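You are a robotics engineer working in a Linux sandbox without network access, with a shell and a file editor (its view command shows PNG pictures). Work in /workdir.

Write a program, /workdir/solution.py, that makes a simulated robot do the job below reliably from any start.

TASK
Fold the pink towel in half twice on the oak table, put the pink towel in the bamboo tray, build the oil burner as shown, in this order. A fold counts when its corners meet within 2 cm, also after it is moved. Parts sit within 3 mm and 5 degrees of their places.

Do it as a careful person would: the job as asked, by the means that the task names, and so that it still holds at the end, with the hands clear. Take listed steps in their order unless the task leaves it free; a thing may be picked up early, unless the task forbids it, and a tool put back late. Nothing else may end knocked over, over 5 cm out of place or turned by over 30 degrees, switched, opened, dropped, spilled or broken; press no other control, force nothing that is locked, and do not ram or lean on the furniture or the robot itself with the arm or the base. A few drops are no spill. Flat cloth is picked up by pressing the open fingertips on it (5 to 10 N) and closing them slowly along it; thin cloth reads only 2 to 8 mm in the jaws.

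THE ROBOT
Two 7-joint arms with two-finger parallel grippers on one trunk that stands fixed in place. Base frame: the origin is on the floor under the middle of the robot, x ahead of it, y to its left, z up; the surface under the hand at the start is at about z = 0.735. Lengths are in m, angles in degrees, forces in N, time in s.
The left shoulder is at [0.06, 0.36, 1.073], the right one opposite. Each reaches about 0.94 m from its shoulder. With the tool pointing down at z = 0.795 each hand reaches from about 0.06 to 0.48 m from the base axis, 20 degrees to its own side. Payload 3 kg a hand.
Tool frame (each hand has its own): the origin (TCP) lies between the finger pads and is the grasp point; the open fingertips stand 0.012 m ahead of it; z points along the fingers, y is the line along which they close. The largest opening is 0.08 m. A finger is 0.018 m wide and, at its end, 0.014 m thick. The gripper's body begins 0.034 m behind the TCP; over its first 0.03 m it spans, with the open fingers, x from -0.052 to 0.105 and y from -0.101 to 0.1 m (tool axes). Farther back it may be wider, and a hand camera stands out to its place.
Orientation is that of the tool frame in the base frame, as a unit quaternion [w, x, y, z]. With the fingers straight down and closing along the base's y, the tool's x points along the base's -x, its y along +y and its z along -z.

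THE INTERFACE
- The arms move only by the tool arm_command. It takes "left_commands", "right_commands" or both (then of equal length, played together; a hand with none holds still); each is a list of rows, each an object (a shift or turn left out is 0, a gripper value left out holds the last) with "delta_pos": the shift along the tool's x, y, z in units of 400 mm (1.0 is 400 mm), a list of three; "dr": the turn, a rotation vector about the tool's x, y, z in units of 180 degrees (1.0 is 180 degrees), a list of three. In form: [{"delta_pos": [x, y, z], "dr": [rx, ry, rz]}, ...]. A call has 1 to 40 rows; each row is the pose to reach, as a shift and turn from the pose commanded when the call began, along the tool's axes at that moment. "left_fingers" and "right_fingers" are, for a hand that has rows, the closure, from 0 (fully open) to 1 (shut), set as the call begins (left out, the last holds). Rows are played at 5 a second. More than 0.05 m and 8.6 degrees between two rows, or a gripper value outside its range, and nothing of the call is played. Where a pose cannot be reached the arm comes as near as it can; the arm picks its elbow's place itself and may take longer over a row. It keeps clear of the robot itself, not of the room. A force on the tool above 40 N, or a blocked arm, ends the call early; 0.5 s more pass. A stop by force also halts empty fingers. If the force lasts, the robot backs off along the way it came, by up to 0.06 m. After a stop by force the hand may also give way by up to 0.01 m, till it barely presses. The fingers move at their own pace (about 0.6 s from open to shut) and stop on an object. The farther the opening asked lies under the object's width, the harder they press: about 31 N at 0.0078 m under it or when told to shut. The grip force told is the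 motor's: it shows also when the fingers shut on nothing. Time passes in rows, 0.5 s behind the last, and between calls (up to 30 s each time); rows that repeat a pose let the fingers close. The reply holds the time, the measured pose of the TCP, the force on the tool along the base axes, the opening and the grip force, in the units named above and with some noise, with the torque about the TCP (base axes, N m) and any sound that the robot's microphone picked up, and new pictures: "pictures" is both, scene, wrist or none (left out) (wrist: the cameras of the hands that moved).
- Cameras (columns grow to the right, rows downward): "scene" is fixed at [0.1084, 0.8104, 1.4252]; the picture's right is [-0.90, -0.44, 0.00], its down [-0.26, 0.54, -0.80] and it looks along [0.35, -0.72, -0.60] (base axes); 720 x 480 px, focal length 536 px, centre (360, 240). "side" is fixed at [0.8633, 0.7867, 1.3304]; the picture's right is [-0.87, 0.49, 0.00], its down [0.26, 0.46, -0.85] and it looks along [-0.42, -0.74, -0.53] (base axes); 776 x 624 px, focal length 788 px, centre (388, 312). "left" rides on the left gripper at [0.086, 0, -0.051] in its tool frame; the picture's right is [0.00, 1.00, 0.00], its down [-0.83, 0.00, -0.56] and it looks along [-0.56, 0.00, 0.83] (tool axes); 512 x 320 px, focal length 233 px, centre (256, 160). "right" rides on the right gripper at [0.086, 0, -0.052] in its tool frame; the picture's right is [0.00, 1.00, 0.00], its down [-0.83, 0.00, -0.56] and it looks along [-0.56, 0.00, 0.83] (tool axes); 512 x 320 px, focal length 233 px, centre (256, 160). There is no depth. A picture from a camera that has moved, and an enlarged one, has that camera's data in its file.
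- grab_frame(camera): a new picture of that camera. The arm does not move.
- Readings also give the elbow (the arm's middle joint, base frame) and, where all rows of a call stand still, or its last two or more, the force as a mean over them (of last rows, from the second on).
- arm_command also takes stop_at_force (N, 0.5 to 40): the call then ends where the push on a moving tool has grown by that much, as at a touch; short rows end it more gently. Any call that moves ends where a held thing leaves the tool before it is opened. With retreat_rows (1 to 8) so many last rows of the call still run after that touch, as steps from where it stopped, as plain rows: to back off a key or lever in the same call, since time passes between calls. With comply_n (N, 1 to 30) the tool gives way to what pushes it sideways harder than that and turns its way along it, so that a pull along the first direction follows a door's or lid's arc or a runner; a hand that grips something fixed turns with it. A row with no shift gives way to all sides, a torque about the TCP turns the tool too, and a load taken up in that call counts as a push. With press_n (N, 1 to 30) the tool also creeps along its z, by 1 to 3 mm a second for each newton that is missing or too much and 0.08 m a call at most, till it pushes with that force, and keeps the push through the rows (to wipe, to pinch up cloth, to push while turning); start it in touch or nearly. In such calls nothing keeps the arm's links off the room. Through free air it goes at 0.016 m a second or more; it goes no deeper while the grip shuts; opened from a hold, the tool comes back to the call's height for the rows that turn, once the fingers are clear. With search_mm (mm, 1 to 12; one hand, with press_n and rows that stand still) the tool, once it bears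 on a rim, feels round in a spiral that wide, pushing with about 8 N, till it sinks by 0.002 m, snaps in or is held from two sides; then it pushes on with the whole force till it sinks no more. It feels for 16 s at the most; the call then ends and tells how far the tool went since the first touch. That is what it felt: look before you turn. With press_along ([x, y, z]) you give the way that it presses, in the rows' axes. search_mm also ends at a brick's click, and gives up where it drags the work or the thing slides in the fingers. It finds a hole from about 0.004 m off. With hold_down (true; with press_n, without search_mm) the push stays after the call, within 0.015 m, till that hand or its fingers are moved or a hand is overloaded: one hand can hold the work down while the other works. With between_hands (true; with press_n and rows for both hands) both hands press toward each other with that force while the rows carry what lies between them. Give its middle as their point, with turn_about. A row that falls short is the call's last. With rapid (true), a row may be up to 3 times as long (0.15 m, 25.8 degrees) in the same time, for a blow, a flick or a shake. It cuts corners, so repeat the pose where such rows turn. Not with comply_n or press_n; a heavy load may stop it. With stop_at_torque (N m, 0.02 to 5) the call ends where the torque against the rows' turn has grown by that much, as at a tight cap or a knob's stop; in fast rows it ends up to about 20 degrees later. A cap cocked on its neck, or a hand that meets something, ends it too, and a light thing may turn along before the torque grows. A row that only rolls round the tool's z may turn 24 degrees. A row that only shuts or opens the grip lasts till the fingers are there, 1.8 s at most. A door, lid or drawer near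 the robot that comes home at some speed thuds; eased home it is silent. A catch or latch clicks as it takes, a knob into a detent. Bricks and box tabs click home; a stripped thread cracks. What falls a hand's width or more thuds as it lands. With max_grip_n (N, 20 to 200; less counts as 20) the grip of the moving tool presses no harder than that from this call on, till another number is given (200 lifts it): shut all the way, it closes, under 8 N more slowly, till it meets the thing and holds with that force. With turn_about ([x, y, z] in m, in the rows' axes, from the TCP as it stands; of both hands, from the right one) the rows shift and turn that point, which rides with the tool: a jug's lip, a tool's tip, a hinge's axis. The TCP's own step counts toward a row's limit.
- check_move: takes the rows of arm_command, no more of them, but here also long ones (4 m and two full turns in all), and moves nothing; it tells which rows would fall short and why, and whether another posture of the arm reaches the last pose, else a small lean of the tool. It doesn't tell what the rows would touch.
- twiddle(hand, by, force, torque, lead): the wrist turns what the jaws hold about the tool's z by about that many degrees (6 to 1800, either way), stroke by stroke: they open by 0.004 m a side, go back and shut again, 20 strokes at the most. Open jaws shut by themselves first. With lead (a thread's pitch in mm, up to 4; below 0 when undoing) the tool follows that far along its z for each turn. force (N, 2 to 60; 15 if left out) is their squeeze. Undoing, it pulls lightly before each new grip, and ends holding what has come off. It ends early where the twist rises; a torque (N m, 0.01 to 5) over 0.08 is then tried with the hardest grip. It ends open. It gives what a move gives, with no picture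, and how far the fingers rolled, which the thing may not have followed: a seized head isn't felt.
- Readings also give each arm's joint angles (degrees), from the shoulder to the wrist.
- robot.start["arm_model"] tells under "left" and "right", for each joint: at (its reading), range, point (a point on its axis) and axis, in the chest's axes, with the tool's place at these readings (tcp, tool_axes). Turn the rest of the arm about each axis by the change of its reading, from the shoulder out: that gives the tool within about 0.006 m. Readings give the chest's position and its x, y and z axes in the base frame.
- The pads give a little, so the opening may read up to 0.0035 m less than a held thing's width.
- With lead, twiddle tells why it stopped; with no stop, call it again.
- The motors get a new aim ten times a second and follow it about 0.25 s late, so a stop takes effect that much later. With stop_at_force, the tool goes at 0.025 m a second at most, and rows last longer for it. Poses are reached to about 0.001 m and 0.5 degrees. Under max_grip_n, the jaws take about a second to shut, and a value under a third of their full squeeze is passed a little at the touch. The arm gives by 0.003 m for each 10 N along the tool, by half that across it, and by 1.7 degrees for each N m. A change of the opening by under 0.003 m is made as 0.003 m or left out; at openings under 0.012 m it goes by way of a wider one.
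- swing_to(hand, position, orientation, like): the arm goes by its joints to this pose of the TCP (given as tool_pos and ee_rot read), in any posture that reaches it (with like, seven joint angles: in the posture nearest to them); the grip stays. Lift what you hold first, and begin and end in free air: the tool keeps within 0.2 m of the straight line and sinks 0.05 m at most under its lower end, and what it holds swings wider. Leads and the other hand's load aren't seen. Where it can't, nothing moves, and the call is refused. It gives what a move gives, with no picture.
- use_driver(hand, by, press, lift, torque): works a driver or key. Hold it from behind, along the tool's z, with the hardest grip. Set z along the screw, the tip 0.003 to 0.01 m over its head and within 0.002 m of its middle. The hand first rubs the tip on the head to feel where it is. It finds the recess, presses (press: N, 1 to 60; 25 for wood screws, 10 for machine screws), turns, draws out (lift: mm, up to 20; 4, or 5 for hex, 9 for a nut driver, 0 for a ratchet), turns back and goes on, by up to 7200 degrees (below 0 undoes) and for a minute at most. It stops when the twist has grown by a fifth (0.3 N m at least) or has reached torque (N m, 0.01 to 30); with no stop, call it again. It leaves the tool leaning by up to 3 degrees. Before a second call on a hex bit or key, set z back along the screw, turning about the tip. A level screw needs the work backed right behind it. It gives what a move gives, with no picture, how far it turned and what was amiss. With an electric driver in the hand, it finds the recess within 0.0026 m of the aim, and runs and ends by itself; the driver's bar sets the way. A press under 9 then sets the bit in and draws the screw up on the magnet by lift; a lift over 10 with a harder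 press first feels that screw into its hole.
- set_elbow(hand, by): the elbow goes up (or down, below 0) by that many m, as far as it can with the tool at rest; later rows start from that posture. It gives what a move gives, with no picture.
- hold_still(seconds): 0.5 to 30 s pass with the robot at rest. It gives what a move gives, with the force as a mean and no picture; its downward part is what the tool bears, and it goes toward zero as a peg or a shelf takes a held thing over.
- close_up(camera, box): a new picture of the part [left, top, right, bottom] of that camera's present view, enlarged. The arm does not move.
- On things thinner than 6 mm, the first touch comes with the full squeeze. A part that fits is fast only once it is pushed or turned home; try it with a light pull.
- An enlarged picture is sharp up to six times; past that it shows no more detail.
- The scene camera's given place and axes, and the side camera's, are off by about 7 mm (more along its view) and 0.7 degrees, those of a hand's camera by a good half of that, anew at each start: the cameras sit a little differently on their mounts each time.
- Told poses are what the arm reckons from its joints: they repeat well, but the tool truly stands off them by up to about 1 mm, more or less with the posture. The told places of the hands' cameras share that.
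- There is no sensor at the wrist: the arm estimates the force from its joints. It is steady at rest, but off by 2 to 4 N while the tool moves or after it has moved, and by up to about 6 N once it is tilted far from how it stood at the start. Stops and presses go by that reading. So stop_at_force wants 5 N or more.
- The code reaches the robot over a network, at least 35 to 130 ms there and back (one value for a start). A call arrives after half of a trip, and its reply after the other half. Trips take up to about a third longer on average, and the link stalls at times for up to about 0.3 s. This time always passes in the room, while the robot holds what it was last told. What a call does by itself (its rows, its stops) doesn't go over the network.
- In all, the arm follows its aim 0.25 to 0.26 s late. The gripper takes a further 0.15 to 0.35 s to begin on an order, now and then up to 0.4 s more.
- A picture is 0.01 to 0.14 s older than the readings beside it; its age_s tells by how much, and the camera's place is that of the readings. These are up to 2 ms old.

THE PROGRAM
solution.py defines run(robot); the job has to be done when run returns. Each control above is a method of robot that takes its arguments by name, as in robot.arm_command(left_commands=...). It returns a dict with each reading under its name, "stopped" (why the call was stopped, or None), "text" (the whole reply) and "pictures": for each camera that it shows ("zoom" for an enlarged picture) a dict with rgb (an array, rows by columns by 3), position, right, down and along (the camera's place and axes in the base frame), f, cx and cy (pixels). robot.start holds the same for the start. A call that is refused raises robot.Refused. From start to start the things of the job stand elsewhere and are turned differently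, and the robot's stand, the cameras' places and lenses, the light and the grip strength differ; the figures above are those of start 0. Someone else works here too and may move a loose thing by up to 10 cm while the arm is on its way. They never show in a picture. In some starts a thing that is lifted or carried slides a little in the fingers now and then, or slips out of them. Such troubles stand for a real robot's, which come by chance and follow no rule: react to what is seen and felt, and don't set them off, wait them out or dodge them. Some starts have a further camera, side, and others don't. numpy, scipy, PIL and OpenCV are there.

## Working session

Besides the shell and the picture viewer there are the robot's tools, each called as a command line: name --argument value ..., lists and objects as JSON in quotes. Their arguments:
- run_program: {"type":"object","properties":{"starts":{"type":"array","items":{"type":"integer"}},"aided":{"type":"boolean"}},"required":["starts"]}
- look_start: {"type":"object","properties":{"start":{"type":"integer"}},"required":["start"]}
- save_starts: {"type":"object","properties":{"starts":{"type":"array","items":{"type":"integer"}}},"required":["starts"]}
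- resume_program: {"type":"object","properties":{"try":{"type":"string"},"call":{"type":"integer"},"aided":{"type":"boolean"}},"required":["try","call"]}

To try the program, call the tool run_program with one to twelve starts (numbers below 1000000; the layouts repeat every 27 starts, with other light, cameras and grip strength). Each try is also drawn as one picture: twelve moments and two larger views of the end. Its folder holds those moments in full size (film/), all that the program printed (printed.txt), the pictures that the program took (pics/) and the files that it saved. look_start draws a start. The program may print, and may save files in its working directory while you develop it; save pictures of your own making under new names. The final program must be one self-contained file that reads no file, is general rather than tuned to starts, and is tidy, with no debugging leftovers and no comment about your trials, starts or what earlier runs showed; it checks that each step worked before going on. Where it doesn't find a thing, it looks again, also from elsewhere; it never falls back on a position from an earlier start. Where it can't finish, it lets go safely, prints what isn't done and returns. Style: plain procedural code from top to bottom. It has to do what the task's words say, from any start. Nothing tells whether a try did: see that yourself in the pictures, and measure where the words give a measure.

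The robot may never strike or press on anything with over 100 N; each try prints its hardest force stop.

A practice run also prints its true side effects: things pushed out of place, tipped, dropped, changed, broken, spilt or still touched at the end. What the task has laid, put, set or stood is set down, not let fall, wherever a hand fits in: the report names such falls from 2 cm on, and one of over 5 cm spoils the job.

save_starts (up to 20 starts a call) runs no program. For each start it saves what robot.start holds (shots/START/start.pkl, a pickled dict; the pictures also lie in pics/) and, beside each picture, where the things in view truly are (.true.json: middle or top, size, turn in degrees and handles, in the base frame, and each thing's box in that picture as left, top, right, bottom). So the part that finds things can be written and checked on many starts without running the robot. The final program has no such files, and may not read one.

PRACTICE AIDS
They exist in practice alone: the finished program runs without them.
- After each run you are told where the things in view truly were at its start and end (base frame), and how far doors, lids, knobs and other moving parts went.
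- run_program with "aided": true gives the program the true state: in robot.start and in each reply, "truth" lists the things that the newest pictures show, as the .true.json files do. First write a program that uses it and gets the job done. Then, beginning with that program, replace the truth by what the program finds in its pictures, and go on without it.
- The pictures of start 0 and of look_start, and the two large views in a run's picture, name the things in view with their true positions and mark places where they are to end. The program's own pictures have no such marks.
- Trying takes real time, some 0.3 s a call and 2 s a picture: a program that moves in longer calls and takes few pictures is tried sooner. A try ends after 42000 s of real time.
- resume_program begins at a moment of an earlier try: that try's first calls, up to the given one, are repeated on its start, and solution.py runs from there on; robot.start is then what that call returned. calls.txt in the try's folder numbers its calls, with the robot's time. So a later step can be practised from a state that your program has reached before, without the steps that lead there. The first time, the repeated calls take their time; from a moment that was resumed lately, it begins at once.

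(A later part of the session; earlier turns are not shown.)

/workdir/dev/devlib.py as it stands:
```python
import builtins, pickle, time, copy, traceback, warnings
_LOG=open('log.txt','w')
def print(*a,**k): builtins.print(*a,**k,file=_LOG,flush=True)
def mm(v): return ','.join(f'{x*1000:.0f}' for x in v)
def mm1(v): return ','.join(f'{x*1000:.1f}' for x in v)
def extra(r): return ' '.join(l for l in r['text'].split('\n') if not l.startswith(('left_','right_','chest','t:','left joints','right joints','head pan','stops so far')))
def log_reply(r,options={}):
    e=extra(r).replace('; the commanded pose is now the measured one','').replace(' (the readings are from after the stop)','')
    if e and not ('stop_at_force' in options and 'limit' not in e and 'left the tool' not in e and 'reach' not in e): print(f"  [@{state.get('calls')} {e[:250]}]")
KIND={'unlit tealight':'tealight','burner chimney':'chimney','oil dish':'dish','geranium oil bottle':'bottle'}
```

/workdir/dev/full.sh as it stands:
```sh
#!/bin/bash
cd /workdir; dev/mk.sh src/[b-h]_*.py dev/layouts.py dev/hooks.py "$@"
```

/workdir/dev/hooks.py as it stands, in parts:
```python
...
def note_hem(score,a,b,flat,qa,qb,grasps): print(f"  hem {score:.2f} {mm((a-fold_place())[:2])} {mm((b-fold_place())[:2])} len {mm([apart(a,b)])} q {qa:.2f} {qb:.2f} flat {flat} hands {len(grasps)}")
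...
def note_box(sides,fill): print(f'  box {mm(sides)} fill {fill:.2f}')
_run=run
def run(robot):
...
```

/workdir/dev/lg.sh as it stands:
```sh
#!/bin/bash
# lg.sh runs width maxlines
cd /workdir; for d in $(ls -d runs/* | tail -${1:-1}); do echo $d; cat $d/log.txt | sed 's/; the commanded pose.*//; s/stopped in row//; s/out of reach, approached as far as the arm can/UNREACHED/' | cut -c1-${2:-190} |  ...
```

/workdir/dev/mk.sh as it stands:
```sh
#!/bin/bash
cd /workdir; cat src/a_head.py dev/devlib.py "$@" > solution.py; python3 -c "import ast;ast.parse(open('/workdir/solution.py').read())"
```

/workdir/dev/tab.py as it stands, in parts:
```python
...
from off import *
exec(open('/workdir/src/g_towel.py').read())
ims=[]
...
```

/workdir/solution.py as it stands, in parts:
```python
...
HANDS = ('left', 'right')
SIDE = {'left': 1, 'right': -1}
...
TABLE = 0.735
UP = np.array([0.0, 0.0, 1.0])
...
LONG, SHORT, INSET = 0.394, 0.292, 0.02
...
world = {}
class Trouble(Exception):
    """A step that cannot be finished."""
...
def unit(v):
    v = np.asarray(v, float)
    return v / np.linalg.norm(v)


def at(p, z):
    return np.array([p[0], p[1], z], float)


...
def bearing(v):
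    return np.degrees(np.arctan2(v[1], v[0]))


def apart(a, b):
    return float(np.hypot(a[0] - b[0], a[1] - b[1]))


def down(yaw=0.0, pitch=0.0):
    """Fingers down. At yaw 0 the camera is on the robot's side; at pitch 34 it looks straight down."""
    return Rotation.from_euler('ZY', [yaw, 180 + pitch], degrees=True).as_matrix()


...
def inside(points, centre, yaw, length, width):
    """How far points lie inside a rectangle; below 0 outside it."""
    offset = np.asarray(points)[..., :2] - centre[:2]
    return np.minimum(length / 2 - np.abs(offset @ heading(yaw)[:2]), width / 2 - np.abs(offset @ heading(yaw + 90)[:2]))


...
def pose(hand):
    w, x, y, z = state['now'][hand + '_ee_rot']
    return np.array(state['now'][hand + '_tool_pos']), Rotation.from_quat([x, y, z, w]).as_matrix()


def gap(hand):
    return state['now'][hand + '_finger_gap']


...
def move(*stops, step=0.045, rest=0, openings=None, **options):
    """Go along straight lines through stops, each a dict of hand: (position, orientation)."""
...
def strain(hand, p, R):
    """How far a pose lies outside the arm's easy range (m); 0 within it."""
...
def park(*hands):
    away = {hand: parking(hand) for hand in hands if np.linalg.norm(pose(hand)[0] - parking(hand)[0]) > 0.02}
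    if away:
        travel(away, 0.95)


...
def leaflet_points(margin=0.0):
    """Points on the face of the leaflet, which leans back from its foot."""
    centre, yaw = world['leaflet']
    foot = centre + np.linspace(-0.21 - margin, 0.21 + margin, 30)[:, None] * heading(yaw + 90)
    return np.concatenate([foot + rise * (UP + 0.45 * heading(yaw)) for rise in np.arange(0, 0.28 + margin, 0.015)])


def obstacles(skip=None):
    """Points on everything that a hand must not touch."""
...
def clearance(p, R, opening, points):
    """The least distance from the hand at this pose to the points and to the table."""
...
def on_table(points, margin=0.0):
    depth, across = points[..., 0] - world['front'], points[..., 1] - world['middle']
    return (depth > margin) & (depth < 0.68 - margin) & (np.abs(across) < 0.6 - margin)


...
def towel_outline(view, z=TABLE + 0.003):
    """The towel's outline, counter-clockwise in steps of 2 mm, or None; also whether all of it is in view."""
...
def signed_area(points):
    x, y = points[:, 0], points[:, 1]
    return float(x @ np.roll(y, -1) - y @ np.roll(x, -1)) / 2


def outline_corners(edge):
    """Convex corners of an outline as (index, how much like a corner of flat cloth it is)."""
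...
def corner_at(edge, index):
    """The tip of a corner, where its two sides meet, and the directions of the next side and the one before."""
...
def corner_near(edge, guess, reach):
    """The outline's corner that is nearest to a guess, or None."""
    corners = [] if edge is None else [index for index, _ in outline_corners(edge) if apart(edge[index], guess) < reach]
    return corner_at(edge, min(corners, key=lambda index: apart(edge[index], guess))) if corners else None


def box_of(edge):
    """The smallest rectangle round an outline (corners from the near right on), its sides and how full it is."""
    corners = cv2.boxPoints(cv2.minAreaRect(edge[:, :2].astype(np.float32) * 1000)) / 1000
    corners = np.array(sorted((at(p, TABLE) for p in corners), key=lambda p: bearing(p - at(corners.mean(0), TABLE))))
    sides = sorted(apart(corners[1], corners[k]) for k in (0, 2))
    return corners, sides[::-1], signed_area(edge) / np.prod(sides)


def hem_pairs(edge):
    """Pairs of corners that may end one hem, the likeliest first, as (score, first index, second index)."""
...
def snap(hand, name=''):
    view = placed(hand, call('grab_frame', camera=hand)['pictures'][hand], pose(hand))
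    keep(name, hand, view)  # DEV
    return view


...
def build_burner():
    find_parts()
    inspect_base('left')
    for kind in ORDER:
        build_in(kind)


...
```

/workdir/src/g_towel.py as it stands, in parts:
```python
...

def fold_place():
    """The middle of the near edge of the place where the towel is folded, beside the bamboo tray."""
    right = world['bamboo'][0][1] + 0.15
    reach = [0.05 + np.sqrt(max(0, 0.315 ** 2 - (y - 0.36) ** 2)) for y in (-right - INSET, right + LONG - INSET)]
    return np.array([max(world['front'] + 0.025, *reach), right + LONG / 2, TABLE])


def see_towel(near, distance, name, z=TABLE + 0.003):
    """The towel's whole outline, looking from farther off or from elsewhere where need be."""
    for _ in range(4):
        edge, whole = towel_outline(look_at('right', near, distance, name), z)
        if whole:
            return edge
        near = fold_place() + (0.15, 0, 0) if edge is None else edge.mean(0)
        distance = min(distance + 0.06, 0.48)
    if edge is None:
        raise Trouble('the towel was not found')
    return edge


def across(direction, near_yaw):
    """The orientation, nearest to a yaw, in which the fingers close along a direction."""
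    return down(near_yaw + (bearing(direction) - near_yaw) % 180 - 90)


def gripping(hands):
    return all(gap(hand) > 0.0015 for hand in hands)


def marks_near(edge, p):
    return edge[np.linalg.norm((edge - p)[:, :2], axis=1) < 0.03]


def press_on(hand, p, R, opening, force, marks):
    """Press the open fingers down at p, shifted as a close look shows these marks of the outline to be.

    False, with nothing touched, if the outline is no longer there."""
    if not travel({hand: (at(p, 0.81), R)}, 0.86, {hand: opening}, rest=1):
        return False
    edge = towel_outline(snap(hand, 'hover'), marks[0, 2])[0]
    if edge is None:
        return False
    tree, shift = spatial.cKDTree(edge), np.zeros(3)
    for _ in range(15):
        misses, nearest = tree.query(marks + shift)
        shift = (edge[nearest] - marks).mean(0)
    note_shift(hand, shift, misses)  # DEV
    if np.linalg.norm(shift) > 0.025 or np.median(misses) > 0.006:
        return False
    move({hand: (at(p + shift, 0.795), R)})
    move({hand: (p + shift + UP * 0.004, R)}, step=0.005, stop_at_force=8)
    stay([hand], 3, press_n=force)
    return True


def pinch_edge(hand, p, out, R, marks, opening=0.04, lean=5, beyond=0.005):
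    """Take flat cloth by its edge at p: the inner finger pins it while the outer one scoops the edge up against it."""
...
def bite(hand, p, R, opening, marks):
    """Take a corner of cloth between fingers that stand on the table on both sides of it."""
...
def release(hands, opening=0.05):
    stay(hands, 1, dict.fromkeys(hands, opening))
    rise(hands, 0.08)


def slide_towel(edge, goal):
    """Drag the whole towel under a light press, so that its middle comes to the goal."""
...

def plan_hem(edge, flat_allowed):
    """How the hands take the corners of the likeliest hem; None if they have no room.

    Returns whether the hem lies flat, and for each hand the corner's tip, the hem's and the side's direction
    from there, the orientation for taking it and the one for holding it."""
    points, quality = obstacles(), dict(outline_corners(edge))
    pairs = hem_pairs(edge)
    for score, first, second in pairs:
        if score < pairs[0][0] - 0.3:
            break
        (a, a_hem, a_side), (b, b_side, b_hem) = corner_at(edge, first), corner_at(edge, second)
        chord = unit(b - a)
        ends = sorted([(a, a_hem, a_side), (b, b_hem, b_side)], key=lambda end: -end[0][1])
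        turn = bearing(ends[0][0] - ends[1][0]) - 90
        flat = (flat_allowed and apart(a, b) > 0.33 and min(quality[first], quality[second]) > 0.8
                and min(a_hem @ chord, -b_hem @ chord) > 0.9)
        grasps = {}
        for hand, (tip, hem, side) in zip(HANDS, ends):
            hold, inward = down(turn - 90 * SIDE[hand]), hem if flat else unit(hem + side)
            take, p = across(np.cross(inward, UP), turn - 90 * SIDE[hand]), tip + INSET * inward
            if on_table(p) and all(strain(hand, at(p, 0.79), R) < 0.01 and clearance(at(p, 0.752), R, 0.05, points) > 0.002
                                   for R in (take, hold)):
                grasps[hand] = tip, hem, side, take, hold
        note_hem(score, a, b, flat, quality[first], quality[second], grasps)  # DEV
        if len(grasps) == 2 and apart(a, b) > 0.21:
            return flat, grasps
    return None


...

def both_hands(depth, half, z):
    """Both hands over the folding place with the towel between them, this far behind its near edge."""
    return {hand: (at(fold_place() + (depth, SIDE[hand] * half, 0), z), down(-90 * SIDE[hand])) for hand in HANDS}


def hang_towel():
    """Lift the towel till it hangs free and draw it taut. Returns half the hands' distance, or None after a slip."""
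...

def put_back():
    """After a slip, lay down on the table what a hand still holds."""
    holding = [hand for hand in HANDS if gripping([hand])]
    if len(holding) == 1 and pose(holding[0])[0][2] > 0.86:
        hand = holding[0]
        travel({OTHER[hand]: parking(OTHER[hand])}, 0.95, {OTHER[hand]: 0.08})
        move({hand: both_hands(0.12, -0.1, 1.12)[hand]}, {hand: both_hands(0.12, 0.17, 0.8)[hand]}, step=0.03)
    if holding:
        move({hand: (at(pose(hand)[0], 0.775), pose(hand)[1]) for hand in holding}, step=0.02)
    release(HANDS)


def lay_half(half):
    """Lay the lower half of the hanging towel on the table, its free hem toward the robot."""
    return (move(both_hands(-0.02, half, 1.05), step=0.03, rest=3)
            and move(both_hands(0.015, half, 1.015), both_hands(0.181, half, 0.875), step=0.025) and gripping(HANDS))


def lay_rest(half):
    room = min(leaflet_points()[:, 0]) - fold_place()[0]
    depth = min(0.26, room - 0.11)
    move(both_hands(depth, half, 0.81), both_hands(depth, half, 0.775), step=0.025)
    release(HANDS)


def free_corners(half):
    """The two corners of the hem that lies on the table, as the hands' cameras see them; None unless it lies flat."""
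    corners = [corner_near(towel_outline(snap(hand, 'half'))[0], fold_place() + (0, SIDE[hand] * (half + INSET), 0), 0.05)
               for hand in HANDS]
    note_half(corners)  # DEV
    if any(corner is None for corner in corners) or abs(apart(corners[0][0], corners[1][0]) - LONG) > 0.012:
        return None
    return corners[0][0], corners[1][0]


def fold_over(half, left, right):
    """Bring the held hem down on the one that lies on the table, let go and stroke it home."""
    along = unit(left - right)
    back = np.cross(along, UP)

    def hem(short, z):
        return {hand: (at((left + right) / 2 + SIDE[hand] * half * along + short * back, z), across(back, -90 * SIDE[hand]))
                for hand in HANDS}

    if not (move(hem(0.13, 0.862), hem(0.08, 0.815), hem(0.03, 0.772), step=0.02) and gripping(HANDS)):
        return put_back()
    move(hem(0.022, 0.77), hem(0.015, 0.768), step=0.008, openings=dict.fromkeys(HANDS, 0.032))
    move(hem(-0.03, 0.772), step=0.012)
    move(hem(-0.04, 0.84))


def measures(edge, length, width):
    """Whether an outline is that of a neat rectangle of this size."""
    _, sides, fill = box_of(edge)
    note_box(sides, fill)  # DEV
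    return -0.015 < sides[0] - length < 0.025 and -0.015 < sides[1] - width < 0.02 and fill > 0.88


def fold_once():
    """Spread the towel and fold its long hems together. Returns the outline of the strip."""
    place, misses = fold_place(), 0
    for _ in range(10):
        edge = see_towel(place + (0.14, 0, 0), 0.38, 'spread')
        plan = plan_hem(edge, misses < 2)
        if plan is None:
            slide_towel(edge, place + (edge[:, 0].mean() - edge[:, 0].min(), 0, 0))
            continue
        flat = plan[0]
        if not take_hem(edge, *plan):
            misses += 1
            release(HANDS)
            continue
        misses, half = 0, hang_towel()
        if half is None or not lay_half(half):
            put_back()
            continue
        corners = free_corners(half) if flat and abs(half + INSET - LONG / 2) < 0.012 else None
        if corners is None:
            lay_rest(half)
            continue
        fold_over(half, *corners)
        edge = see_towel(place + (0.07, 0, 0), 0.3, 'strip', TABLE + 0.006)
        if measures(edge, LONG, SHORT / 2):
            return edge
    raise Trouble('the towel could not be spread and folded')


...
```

View /workdir/tmp/a.png

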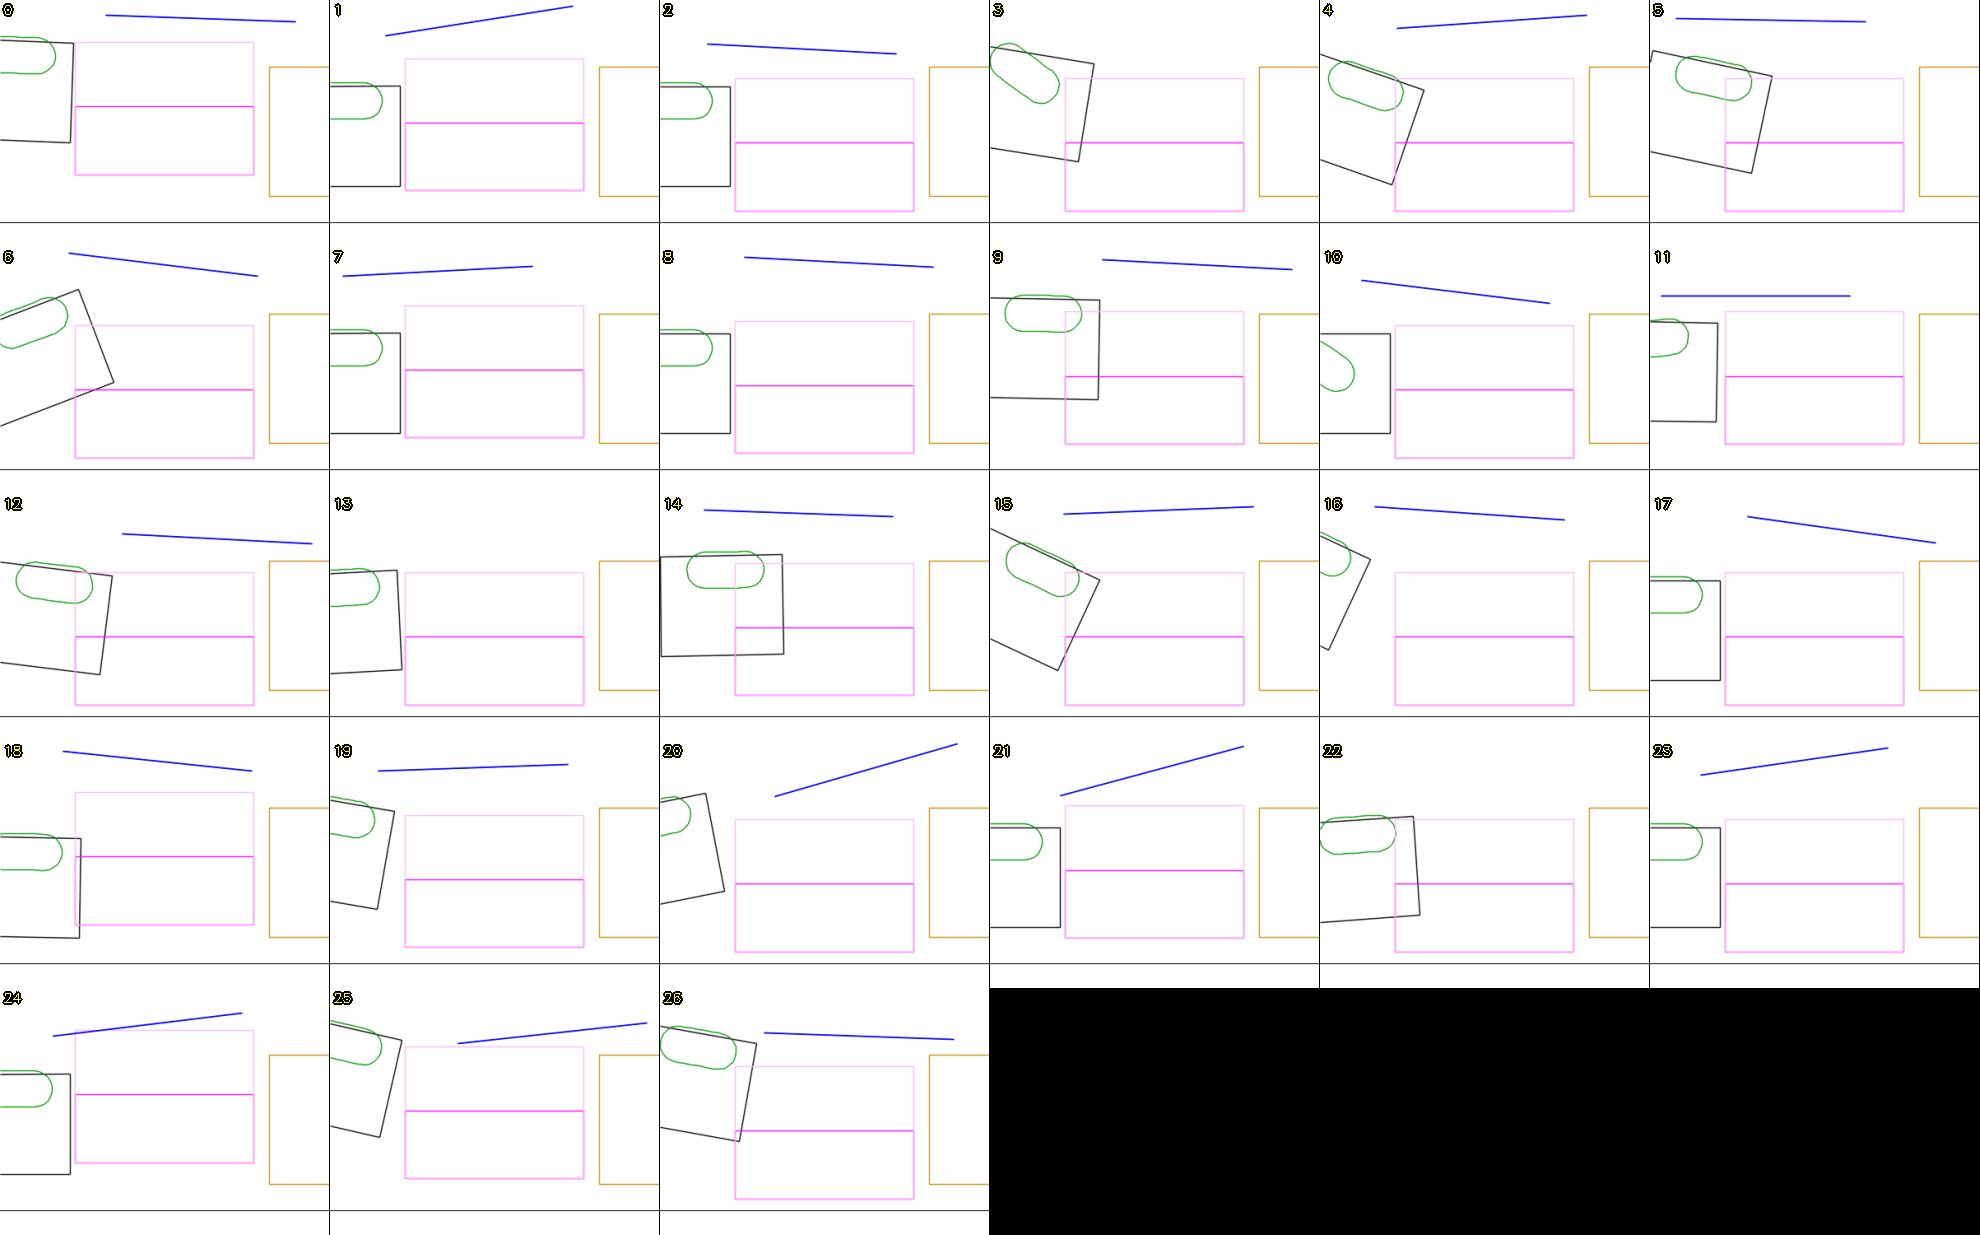

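```bash
cd /workdir && python3 - <<'E'
import re
s=open('src/g_towel.py').read()
a=s.index('def fold_place'); b=s.index('def see_towel')
s=s[:a]+'''def nearest_reach():
    """How near to the robot both hands can hold the towel, low over the folding place."""
    right = world['bamboo'][0][1] + 0.128
    return max(0.05 + np.sqrt(max(0, 0.315 ** 2 - (y - 0.36) ** 2)) for y in (-right - INSET, right + LONG - INSET))


def fold_place():
    """The middle of the near edge of the place where the towel is folded, beside the bamboo tray."""
    return np.array([max(world['front'] + 0.025, nearest_reach()), world['bamboo'][0][1] + 0.128 + LONG / 2, TABLE])


'''+s[b:]
s=s.replace("move({hand: (p + shift + UP * 0.004, R)}, step=0.005, stop_at_force=8)","move({hand: (p + shift + UP * 0.004, R)}, step=0.003, stop_at_force=8)")
s=s.replace("    move({hand: (at(p + shift, 0.795), R)})\n","    move({hand: (at(p + shift, 0.785), R)})\n")
a=s.index('def plan_hem'); b=s.index('def both_hands')
s=s[:a]+'''def plan_corner(hand, corner, flat, turn, points):
    """How a hand takes a corner: whether by an edge pinch, and the orientations for taking and for holding it."""
    tip, hem, side = corner
    hold = down(turn - 90 * SIDE[hand])
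    for pinch in (flat, not flat):
        inward = hem if pinch else unit(hem + side)
        take, p = across(np.cross(inward, UP), turn - 90 * SIDE[hand]), tip + INSET * inward
        if on_table(p) and all(strain(hand, at(p, 0.79), R) < 0.01 and clearance(at(p, z), R, 0.05, points) > 0.002
                               for R, z in ((take, 0.752), (hold, 0.764))):
            return pinch, take, hold
    return None


def plan_hem(edge, spread):
    """The corners of the likeliest hem that both hands have room for, each with its plan; None if there is none."""
    points, quality = obstacles(), dict(outline_corners(edge))
    pairs = hem_pairs(edge)
    if spread:
        pairs = sorted(((score - 3 * (edge[i, 0] + edge[j, 0]) / 2, i, j) for score, i, j in pairs), reverse=True)
    for score, first, second in pairs:
        if score < pairs[0][0] - (1.0 if spread else 0.3):
            break
        (a, a_hem, a_side), (b, b_side, b_hem) = corner_at(edge, first), corner_at(edge, second)
        ends = sorted([((a, a_hem, a_side), quality[first]), ((b, b_hem, b_side), quality[second])], key=lambda end: -end[0][0][1])
        chord = unit(ends[0][0][0] - ends[1][0][0])
        plans = {}
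        for hand, (corner, sharp) in zip(HANDS, ends):
            flat = spread and sharp > 0.8 and abs(corner[1] @ chord) > 0.9
            plan = plan_corner(hand, corner, flat, bearing(chord) - 90, points)
            if plan:
                plans[hand] = corner, *plan
        note_hem(score, a, b, [plan[1] for plan in plans.values()], quality[first], quality[second], plans)  # DEV
        if len(plans) == 2 and apart(a, b) > 0.21:
            return plans
    return None


def take_hem(edge, plans):
    """Take the two corners of a hem, one after the other."""
    park('right')
    for hand, ((tip, hem, side), pinch, take, hold) in plans.items():
        marks, out = marks_near(edge, tip), -unit(side - (side @ hem) * hem)
        for depth in (0.018, 0.013, 0.028):
            if pinch:
                taken = pinch_edge(hand, tip + INSET * hem, out, take, marks)
            else:
                taken = bite(hand, tip + depth * unit(hem + side), take, 2 * depth + 0.018, marks)
            if taken or pose(hand)[0][2] > 0.8:
                break
            release([hand])
        if not taken:
            return False
        if not pinch:
            move({hand: (pose(hand)[0] + UP * 0.012, hold)})
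    return gripping(HANDS)


'''+s[b:]
a=s.index('def lay_rest'); b=s.index('def free_corners')
s=s[:a]+'''def lay_out(half):
    """Drag the hanging towel onto the table, so that its free hem trails flat, and lay the rest down behind it."""
    near = max(-0.08, nearest_reach() - 0.04 - fold_place()[0])
    far = min(0.26, leaflet_points()[:, 0].min() - fold_place()[0] - 0.11)
    if not (move(both_hands(near, half, 1.09), step=0.03, rest=3)
            and move(*(both_hands(depth, half, z) for depth, z in ((near, 1.025), (near + 0.06, 0.97), (0.165, 0.92))), step=0.025)):
        return put_back()
    lay_rest(half, far)


def lay_rest(half, far):
    move(both_hands(far, half, 0.82), both_hands(far, half, 0.78), step=0.025)
    release(HANDS)


'''+s[b:]
s=s.replace('''def lay_rest(half, far):
    move(''','''def lay_rest(half):
    far = min(0.26, leaflet_points()[:, 0].min() - fold_place()[0] - 0.11)
    move(''').replace("    far = min(0.26, leaflet_points()[:, 0].min() - fold_place()[0] - 0.11)\n    if not (move(both_hands(near","    if not (move(both_hands(near").replace("lay_rest(half, far)","lay_rest(half)")
a=s.index('def fold_once')
s=s[:a]+'''def fold_once(edge):
    """Take the towel by a hem and hang it up; fold it if it hangs straight, else lay it out. True after a fold."""
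    spread = signed_area(edge) > 0.65 * LONG * SHORT
    plans = plan_hem(edge, spread)
    if plans is None:
        slide_towel(edge, fold_place() + (edge[:, 0].mean() - edge[:, 0].min(), 0, 0))
        return False
    if not take_hem(edge, plans):
        release(HANDS)
        return False
    half = hang_towel()
    if half is None:
        put_back()
    elif not all(plan[1] for plan in plans.values()) or abs(half + INSET - LONG / 2) > 0.012:
        lay_out(half)
    elif not lay_half(half):
        put_back()
    else:
        corners = free_corners(half)
        if corners:
            return fold_over(half, *corners)
        lay_rest(half)
    return False


def fold_again(edge):
    """Take the strip by its left end, draw it clear of the bamboo tray and lay that end on the other one."""
    hand = 'right'
    corner, _, _, left = box_of(edge)[0]
    along = unit(left - corner)
    back, R = np.cross(along, UP), across(along, 0)

    def room(spot):
        return min(0.014, -inside(spot + np.linspace(-0.05, 0.021, 12)[:, None] * along, *world['tray'], 0.27, 0.22).max())

    spots = [edge[np.argmin(np.linalg.norm((edge - left - depth * back)[:, :2], axis=1))] for depth in np.arange(0.07, 0.03, -0.005)]
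    spot = max(spots, key=room)
    depth = (spot - corner) @ back
    note_spot(depth, room(spot))  # DEV

    def end(short, z):
        return {hand: (at(corner + depth * back + short * along, z), R)}

    if not (pinch_edge(hand, spot, along, R, marks_near(edge, spot), 0.044, 8, 0.007) and gap(hand) > 0.0055):
        release([hand])
        return False
    draw = max(0, world['bamboo'][0][1] + 0.158 - corner[1])
    p, corner = pose(hand)[0], corner + draw * along
    if not (move({hand: (at(p, 0.772), R)}, {hand: (at(p + draw * along, 0.775), R)}, step=0.01)
            and move(end(0.3, 0.86), end(0.19, 0.915), step=0.025, rest=1) and gripping([hand])):
        release([hand])
        return False
    seen = corner_near(towel_outline(snap(hand, 'top'), TABLE + 0.006)[0], corner, 0.03)
    note_top(seen, corner)  # DEV
    if seen:
        corner = seen[0]
    move(end(0.11, 0.85), end(0.045, 0.782), step=0.02)
    move(end(0.035, 0.78), end(0.015, 0.778), end(-0.03, 0.782), end(-0.04, 0.84), step=0.015, openings={hand: 0.04})
    return True


def put_in_tray(edge):
    """Bite the corner where all four layers end and draw the folded towel into the tray, turning it to fit."""
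    hand, (centre, _) = 'right', world['bamboo']
    tip, ahead, behind = corner_near(edge, box_of(edge)[0][0], 0.05)
    inward = unit(ahead + behind)
    p, R = at(tip + 0.031 * inward, 0.748), across(np.cross(inward, UP), bearing(inward))
    if bite(hand, p, R, 0.08, marks_near(edge, tip)) and move({hand: (at(pose(hand)[0], 0.795), R)}, step=0.01):
        way = ((-0.115, 0.125, 0.805, 70), (-0.065, 0.06, 0.805, 115), (0.0, -0.005, 0.8, 135), (0.08, -0.05, 0.77, 135))
        move(*({hand: (at(centre + (x, y, 0), z), down(yaw))} for x, y, z, yaw in way), step=0.015)
    release([hand], 0.07)


def fold_towel():
    folds = 0
    for _ in range(14):
        if folds == 0:
            folds += fold_once(see_towel(fold_place() + (0.125, 0, 0), 0.39, 'spread'))
        elif folds == 1:
            edge = see_towel(fold_place() + (0.07, 0, 0), 0.3, 'strip', TABLE + 0.006)
            if not measures(edge, LONG, SHORT / 2):
                break
            folds += fold_again(edge)
        else:
            edge = see_towel(fold_place() + (0.07, -0.07, 0), 0.25, 'packet', TABLE + 0.012)
            measures(edge, LONG / 2, SHORT / 2)
            put_in_tray(edge)
            measures(see_towel(world['bamboo'][0], 0.3, 'tray', TABLE + 0.017), LONG / 2, SHORT / 2)
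            return
    raise Trouble('the towel is not folded')
'''
s=s.replace('''        return put_back()
    move(hem(0.022''','''        put_back()
        return False
    move(hem(0.022''').replace("    move(hem(-0.04, 0.84))\n","    move(hem(-0.04, 0.84))\n    return True\n")
open('src/g_towel.py','w').write(s)
h=open('dev/hooks.py').read()
h=h.replace("_run=run","def note_spot(d,r): print(f'  spot D {mm([d])} room {mm([r])}',end='')\ndef note_top(s,c): print('  top',s and mm((s[0]-c)[:2]),'rim gap',mm([c[1]-world['bamboo'][0][1]-.115]))\n_run=run")
open('dev/hooks.py','w').write(h)
h=open('dev/devlib.py').read()
h=h.replace("    e=extra(r).replace","    import re\n    e=re.sub(r'stops so far: \\d+, the hardest at \\d+ N','',extra(r)).strip().replace")
open('dev/devlib.py','w').write(h)
open('dev/nob.py','w').write("def build_burner(): pass\n")
E
dev/full.sh dev/nob.py; grep -n "def lay_out" -A16 solution.py
```

```text
1169:def lay_out(half):
1170-    """Drag the hanging towel onto the table, so that its free hem trails flat, and lay the rest down behind it."""
1171-    near = max(-0.08, nearest_reach() - 0.04 - fold_place()[0])
1172-    if not (move(both_hands(near, half, 1.09), step=0.03, rest=3)
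1173-            and move(*(both_hands(depth, half, z) for depth, z in ((near, 1.025), (near + 0.06, 0.97), (0.165, 0.92))), step=0.025)):
1174-        return put_back()
1175-    lay_rest(half)
1176-
1177-
1178-def lay_rest(half):
1179-    far = min(0.26, leaflet_points()[:, 0].min() - fold_place()[0] - 0.11)
1180-    move(both_hands(far, half, 0.82), both_hands(far, half, 0.78), step=0.025)
1181-    release(HANDS)
1182-
1183-
1184-def free_corners(half):
1185-    """The two corners of the hem that lies on the table, as the hands' cameras see them; None unless it lies flat."""
```

run_program --starts '[2,8,14,24]' --aided true

```text
start 2: the program ran to its end; ended at 98 s after 52 calls; force stops 0; side effects: none; picture: runs/027_start2/film.png
truly, at the start (base frame, m): pink towel middle [0.55, -0.074, 0.754], its own corners [[0.551, -0.006, 0.738], [0.428, -0.101, 0.738], [0.634, -0.185, 0.74], [0.641, 0.035, 0.741]], 34% lying open; oak table top [0.685, -0.09, 0.735], turned -90.0 degrees; bamboo tray top [0.545, -0.435, 0.74], turned -90.0 degrees; burner base middle [0.613, 0.245, 0.746], turned -90.0 degrees; unlit tealight middle [0.49, 0.094, 0.743], turned -142.0 degrees; burner chimney middle [0.748, 0.223, 0.769], turned -14.0 degrees; oil dish middle [0.482, 0.295, 0.749], turned 95.0 degrees; geranium oil bottle middle [0.432, 0.41, 0.765], turned -139.0 degrees; geranium oil bottle middle [0.462, 0.034, 0.765], turned 160.0 degrees; burner parts tray middle [0.535, 0.255, 0.739], turned -90.0 degrees; bamboo tray middle [0.545, -0.435, 0.745], turned -90.0 degrees; oil burner leaflet middle [0.824, -0.043, 0.868], turned -93.0 degrees
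truly, at the end (base frame, m): pink towel middle [0.55, -0.074, 0.754], its own corners [[0.551, -0.006, 0.738], [0.428, -0.101, 0.738], [0.634, -0.185, 0.74], [0.641, 0.035, 0.741]], 34% lying open; oak table top [0.685, -0.09, 0.735], turned -90.0 degrees; bamboo tray top [0.545, -0.435, 0.74], turned -90.0 degrees; burner base middle [0.613, 0.245, 0.746], turned -90.0 degrees; unlit tealight middle [0.486, 0.187, 0.747], turned 8.0 degrees; burner chimney middle [0.748, 0.223, 0.769], turned -14.0 degrees; oil dish middle [0.482, 0.295, 0.749], turned 95.0 degrees; geranium oil bottle middle [0.432, 0.41, 0.765], turned -139.0 degrees; geranium oil bottle middle [0.462, 0.034, 0.765], turned 160.0 degrees; burner parts tray middle [0.535, 0.255, 0.739], turned -90.0 degrees; bamboo tray middle [0.545, -0.435, 0.745], turned -90.0 degrees; oil burner leaflet middle [0.824, -0.043, 0.868], turned -93.0 degrees

start 8: the program ran to its end; ended at 271 s after 152 calls; force stops 0; side effects: none; picture: runs/027_start8/film.png
truly, at the start (base frame, m): pink towel middle [0.531, -0.011, 0.754], its own corners [[0.498, 0.057, 0.738], [0.431, -0.084, 0.738], [0.66, -0.074, 0.739], [0.541, 0.123, 0.738]], 33% lying open; oak table top [0.635, -0.04, 0.735], turned -90.0 degrees; bamboo tray top [0.495, -0.385, 0.74], turned -90.0 degrees; burner base middle [0.563, 0.295, 0.746], turned -90.0 degrees; unlit tealight middle [0.483, 0.228, 0.747], turned -147.0 degrees; burner chimney middle [0.391, 0.335, 0.773], turned -169.0 degrees; oil dish middle [0.396, 0.109, 0.745], turned 22.0 degrees; geranium oil bottle middle [0.681, 0.257, 0.765], turned 138.0 degrees; geranium oil bottle middle [0.33, 0.258, 0.765], turned 41.0 degrees; burner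 parts tray middle [0.485, 0.305, 0.739], turned -90.0 degrees; oil burner leaflet middle [0.848, -0.075, 0.868], turned -93.0 degrees; bamboo tray middle [0.495, -0.385, 0.745], turned -90.0 degrees
truly, at the end (base frame, m): pink towel middle [0.406, -0.05, 0.741], its own corners [[0.346, 0.152, 0.739], [0.328, -0.247, 0.74], [0.327, -0.24, 0.752], [0.343, 0.148, 0.744]], 51% lying open; oak table top [0.635, -0.04, 0.735], turned -90.0 degrees; bamboo tray top [0.495, -0.385, 0.74], turned -90.0 degrees; burner base middle [0.563, 0.295, 0.746], turned -90.0 degrees; unlit tealight middle [0.483, 0.228, 0.747], turned -147.0 degrees; burner chimney middle [0.391, 0.335, 0.773], turned -169.0 degrees; oil dish middle [0.396, 0.242, 0.749], turned 23.0 degrees; geranium oil bottle middle [0.676, 0.282, 0.765], turned 138.0 degrees; geranium oil bottle middle [0.396, 0.442, 0.765], turned 12.0 degrees; bamboo tray middle [0.495, -0.385, 0.745], turned -90.0 degrees; burner parts tray middle [0.485, 0.305, 0.739], turned -90.0 degrees

start 14: the program ran to its end; ended at 309 s after 172 calls; force stops 0; side effects: none; picture: runs/027_start14/film.png
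truly, at the start (base frame, m): pink towel middle [0.593, 0.058, 0.754], its own corners [[0.547, 0.117, 0.738], [0.511, -0.036, 0.738], [0.724, 0.027, 0.74], [0.595, 0.181, 0.751]], 32% lying open; oak table top [0.635, 0.06, 0.735], turned -90.0 degrees; bamboo tray top [0.495, -0.285, 0.74], turned -90.0 degrees; burner base middle [0.618, 0.281, 0.746], turned -89.0 degrees; unlit tealight middle [0.499, 0.272, 0.747], turned 32.0 degrees; burner chimney middle [0.517, 0.343, 0.773], turned -89.0 degrees; oil dish middle [0.338, 0.194, 0.745], turned 5.0 degrees; geranium oil bottle middle [0.365, 0.315, 0.765], turned 80.0 degrees; geranium oil bottle middle [0.386, 0.573, 0.765], turned -41.0 degrees; bamboo tray middle [0.495, -0.285, 0.745], turned -90.0 degrees; burner parts tray middle [0.54, 0.289, 0.739], turned -89.0 degrees; oil burner leaflet middle [0.839, 0.116, 0.868], turned -92.0 degrees
truly, at the end (base frame, m): pink towel middle [0.508, -0.256, 0.759], its own corners [[0.616, -0.347, 0.766], [0.602, -0.357, 0.745], [0.373, -0.223, 0.743], [0.594, -0.363, 0.764]], 25% lying open; oak table top [0.635, 0.06, 0.735], turned -90.0 degrees; bamboo tray top [0.495, -0.285, 0.74], turned -90.0 degrees; burner base middle [0.621, 0.282, 0.746], turned -88.0 degrees; unlit tealight middle [0.498, 0.324, 0.747], turned 23.0 degrees; burner chimney middle [0.516, 0.442, 0.769], turned -89.0 degrees; oil dish middle [0.436, 0.502, 0.745], turned 145.0 degrees; geranium oil bottle middle [0.397, 0.422, 0.765], turned 80.0 degrees; geranium oil bottle middle [0.386, 0.573, 0.765], turned -41.0 degrees; face scrub tube middle [0.564, -0.712, 1.125], turned -179.0 degrees; face scrub tube middle [0.647, -0.71, 1.125], turned -179.0 degrees; face scrub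 tube middle [0.562, -0.771, 1.125], turned -178.0 degrees; face scrub tube middle [0.476, -0.773, 1.125], turned 178.0 degrees; face scrub tube middle [0.725, -0.711, 1.125], turned 179.0 degrees; face scrub tube middle [0.646, -0.773, 1.125], turned 178.0 degrees; face scrub tube middle [0.728, -0.773, 1.125], turned -178.0 degrees

start 24: the program ran to its end; ended at 25 s after 19 calls; force stops 0; side effects: none; picture: runs/027_start24/film.png
truly, at the start (base frame, m): pink towel middle [0.572, -0.109, 0.755], its own corners [[0.552, -0.04, 0.738], [0.464, -0.167, 0.738], [0.681, -0.201, 0.757], [0.612, 0.022, 0.738]], 32% lying open; oak table top [0.585, -0.09, 0.735], turned -90.0 degrees; bamboo tray top [0.445, -0.435, 0.74], turned -90.0 degrees; burner base middle [0.513, 0.245, 0.746], turned -90.0 degrees; unlit tealight middle [0.421, 0.331, 0.747], turned -151.0 degrees; burner chimney middle [0.265, 0.31, 0.769], turned 115.0 degrees; oil dish middle [0.368, 0.424, 0.745], turned 72.0 degrees; geranium oil bottle middle [0.267, 0.239, 0.765], turned -2.0 degrees; geranium oil bottle middle [0.568, 0.113, 0.765], turned 105.0 degrees; burner parts tray middle [0.435, 0.255, 0.739], turned -90.0 degrees; oil burner leaflet middle [0.751, -0.039, 0.868], turned -83.0 degrees; bamboo tray middle [0.445, -0.435, 0.745], turned -90.0 degrees
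truly, at the end (base frame, m): pink towel middle [0.572, -0.109, 0.755], its own corners [[0.552, -0.04, 0.738], [0.464, -0.167, 0.738], [0.681, -0.201, 0.757], [0.612, 0.022, 0.738]], 32% lying open; oak table top [0.585, -0.09, 0.735], turned -90.0 degrees; bamboo tray top [0.445, -0.435, 0.74], turned -90.0 degrees; burner base middle [0.513, 0.245, 0.746], turned -90.0 degrees; unlit tealight middle [0.421, 0.331, 0.747], turned -151.0 degrees; burner chimney middle [0.265, 0.31, 0.769], turned 115.0 degrees; oil dish middle [0.368, 0.424, 0.745], turned 72.0 degrees; geranium oil bottle middle [0.267, 0.239, 0.765], turned -2.0 degrees; geranium oil bottle middle [0.568, 0.113, 0.765], turned 105.0 degrees; bamboo tray middle [0.445, -0.435, 0.745], turned -90.0 degrees; face scrub tube middle [0.514, -0.862, 1.125], turned -179.0 degrees; face scrub tube middle [0.597, -0.86, 1.125], turned -179.0 degrees; burner parts tray middle [0.435, 0.255, 0.739], turned -90.0 degrees; face scrub tube middle [0.676, -0.86, 1.125], turned 179.0 degrees
```

```bash
cd /workdir && dev/lg.sh 4 200 80
```

```text
runs/027_start14
survey [0.77 0.95 0.71] layout 14 table 1,2 bamboo 3,3 leaflet 3,-5
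@18 parts [0.98 0.99 0.74 0.76 0.94 0.7  0.65]
@21 chimney l yaws -40,-40 pitch -0 dz -0.2 @33 bottle l yaws -40,-40 pitch 10 dz -0.3 @44 tealight l yaws -40,-50 pitch -0 dz 0.6 @55 dish l yaws -40,100 pitch 10 dz -0.3 @69 t=119.4 spread: open 0.3
  hem 1.96 408,-56 266,150 len 250 q 0.56 0.76 flat [] hands 0
@76 t=132.9 spread: open 0.37 68,64 28,-113 241,-30 203,132
  hem 2.62 249,-73 205,139 len 216 q 0.63 0.97 flat [True, False] hands 2
  l shift -2,-6 (0.7) @86 edge gap 3.1 z 750
  r shift -7,4 (1.0) @93 bite gap 5.0 z 751
  @96 taut 304 gaps 2.7,4.3
@104 t=188.0 spread: open 0.91 1,171 20,-214 291,-169 292,169
  hem 2.41 0,173 15,-214 len 387 q 0.98 0.28 flat [np.True_, True] hands 2
  l shift -1,-1 (0.4) @114 edge gap 4.2 z 750
  r shift -2,8 (0.8) @123 edge gap 6.0 z 750
  @125 taut 365 gaps 3.9,2.9
  half ['30,202 err -2,2', '-10,-190 err -4,1']
@136 STRIP top-bottom L 3,-12,26 R 1,2,13
  box 410,156 fill 0.94
  spot D 32 room 12  r shift 0,-4 (1.9)   [@144  2 (right hand): the held thing left the tool]
@145 edge gap 7.2 z 754
  top 3,-0 rim gap 43
@152 PACKET spread 31 : 1,2,9 16,-3,10 1,24,31 | centre-tray -101,254
  box 207,161 fill 0.93
  r shift 0,-3 (3.3) @161 bite gap 9.5 z 758
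@167 TRAY spread 273 : 229,-134,2 221,-140,21 243,-124,23 | centre-tray 10,26
@169 TRAY spread 273 : 229,-134,2 221,-140,21 243,-124,23 | centre-tray 10,26
@171 TRAY spread 273 : 229,-134,2 221,-140,21 243,-124,23 | centre-tray 10,26
  box 292,155 fill 0.66
END t 309.3 calls 172
runs/027_start2
survey [0.73 0.95 0.87] layout 2 table 1,-2 bamboo 1,-1 leaflet 2,-0
@18 parts [0.98 0.98 0.51 0.85 0.85 0.79 0.61]
@21 tealight l yaws -100,50 pitch -20 dz -0.3 @33 bottle l yaws -40,-40 pitch -0   [@34 left hand UNREACHED: row 1 (row 1: joint 5, 6 at its end (1 is at the shoulder); short by 0.007 m and 0.0 degree
  pre bottle q 0.00 err 24.7 0
  [@36 left hand UNREACHED: row 1 (row 1: joint 5, 6 at its end (1 is at the shoulder); short by 0.032 m and 1.0 degrees)]
  [@38 left hand UNREACHED: row 1 (row 1: joint 5, 6 at its end (1 is at the shoulder); short by 0.031 m and 1.0 degrees)]
  [@40 left hand UNREACHED: row 1 (row 1: joint 5, 6 at its end (1 is at the shoulder); short by 0.03 m and 1.0 degrees)]
  [@42 left hand UNREACHED: row 1 (row 1: joint 5, 6 at its end (1 is at the shoulder); short by 0.026 m and 1.0 degrees)]
@43 parts [0.86 0.96 0.2  0.9  0.94 0.67 0.23]
  [@44 left hand UNREACHED: row 1 (row 1: joint 5, 6 at its end (1 is at the shoulder); short by 0.034 m and 1.0 degrees)]
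  [@46 left hand UNREACHED: row 1 (row 1: joint 5, 6 at its end (1 is at the shoulder); short by 0.032 m and 1.0 degrees)]
  [@48 left hand UNREACHED: row 1 (row 1: joint 5, 6 at its end (1 is at the shoulder); short by 0.03 m and 1.0 degrees)]
  [@50 left hand UNREACHED: row 1 (row 1: joint 5, 6 at its end (1 is at the shoulder); short by 0.032 m and 0.0 degrees)]
@51 parts [0.86 0.97 0.61 0.9  0.95 0.71 0.26]
Not done: not all parts of the oil burner were found
  [@52 left hand UNREACHED: row 1 (row 1: joint 5, 6 at its end (1 is at the shoulder); short by 0.019 m and 1.0 degrees)]
END t 98.4 calls 52
runs/027_start24
survey [0.77 0.64 0.89] layout 24 table 1,0 bamboo -1,-1 leaflet 5,3
survey [0.65 0.66 0.87] layout 24 table 3,2 bamboo 1,1 leaflet 5,3
Not done: the table, the leaflet or the bamboo tray was not found
END t 25.1 calls 19
runs/027_start8
survey [0.85 0.93 0.9 ] layout 8 table 1,2 bamboo 3,1 leaflet 2,-0
@18 parts [0.97 0.99 0.77 0.78 0.93 0.69 0.67]
@21 bottle l yaws -50,-80 pitch 20 dz 0.4 @33 bottle l yaws -40,-40 pitch -0 dz 0.3 @44 dish l yaws -40,-40 pitch 10 dz 0.0 @58 t=100.8 spread: open 0.33 158,116 91,-25 320,-15 201,182
  hem 2.02 307,-53 204,183 len 257 q 0.73 0.72 flat [False, False] hands 2
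  l shift -0,-2 (0.8) @66 bite gap 4.8 z 752
  r shift -2,5 (0.9) @74 bite gap 5.3 z 752
  @77 taut 301 gaps 4.7,5.1
@85 t=158.1 spread: open 0.88 19,178 45,-207 309,-120 311,168
  hem 1.94 20,177 43,-213 len 391 q 0.88 0.25 flat [np.True_, np.False_] hands 2
  l shift -2,2 (0.3) @95 edge gap 4.0 z 751
  r shift 8,10 (1.1) @102 bite gap 4.6 z 750
  @105 taut 362 gaps 3.9,4.5
@113 t=209.8 spread: open 0.88 253,192 264,-199 41,-208 23,186
  hem 2.89 24,187 39,-213 len 400 q 0.85 0.90 flat [np.True_, np.True_] hands 2
  l shift -1,-0 (0.4) @123 edge gap 5.0 z 751
  r shift -2,11 (0.8) @132 edge gap 4.4 z 752
  @134 taut 367 gaps 4.6,2.9
  half ['4,211 err -3,1', '-12,-188 err -2,-0']
  [@142 right hand UNREACHED: row 1 (row 1: the arm would meet the robot's body; short by 0.035 m and 0.0 degrees)]
  [@144 right hand UNREACHED: row 1 (row 1: the arm would meet the robot's body; short by 0.043 m and 0.0 degrees)]
@145 STRIP top-bottom L -3,-4,5 R -1,7,12
  [@146 right hand UNREACHED: row 1 (row 1: the arm would meet the robot's body; short by 0.043 m and 0.0 degrees)]
@147 STRIP top-bottom L -3,-4,5 R -1,7,12
  [@148 right hand UNREACHED: row 1 (row 1: the arm would meet the robot's body; short by 0.043 m and 0.0 degrees)]
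@149 STRIP top-bottom L -3,-4,5 R -1,7,12
  [@150 right hand UNREACHED: row 1 (row 1: the arm would meet the robot's body; short by 0.043 m and 0.0 degrees)]
@151 STRIP top-bottom L -3,-4,5 R -1,7,12
  box 129,122 fill 0.65
Not done: the towel is not folded
  [@152 right hand UNREACHED: row 1 (row 1: the arm would meet the robot's body; short by 0.045 m and 0.0 degrees)]
END t 270.7 calls 152
```

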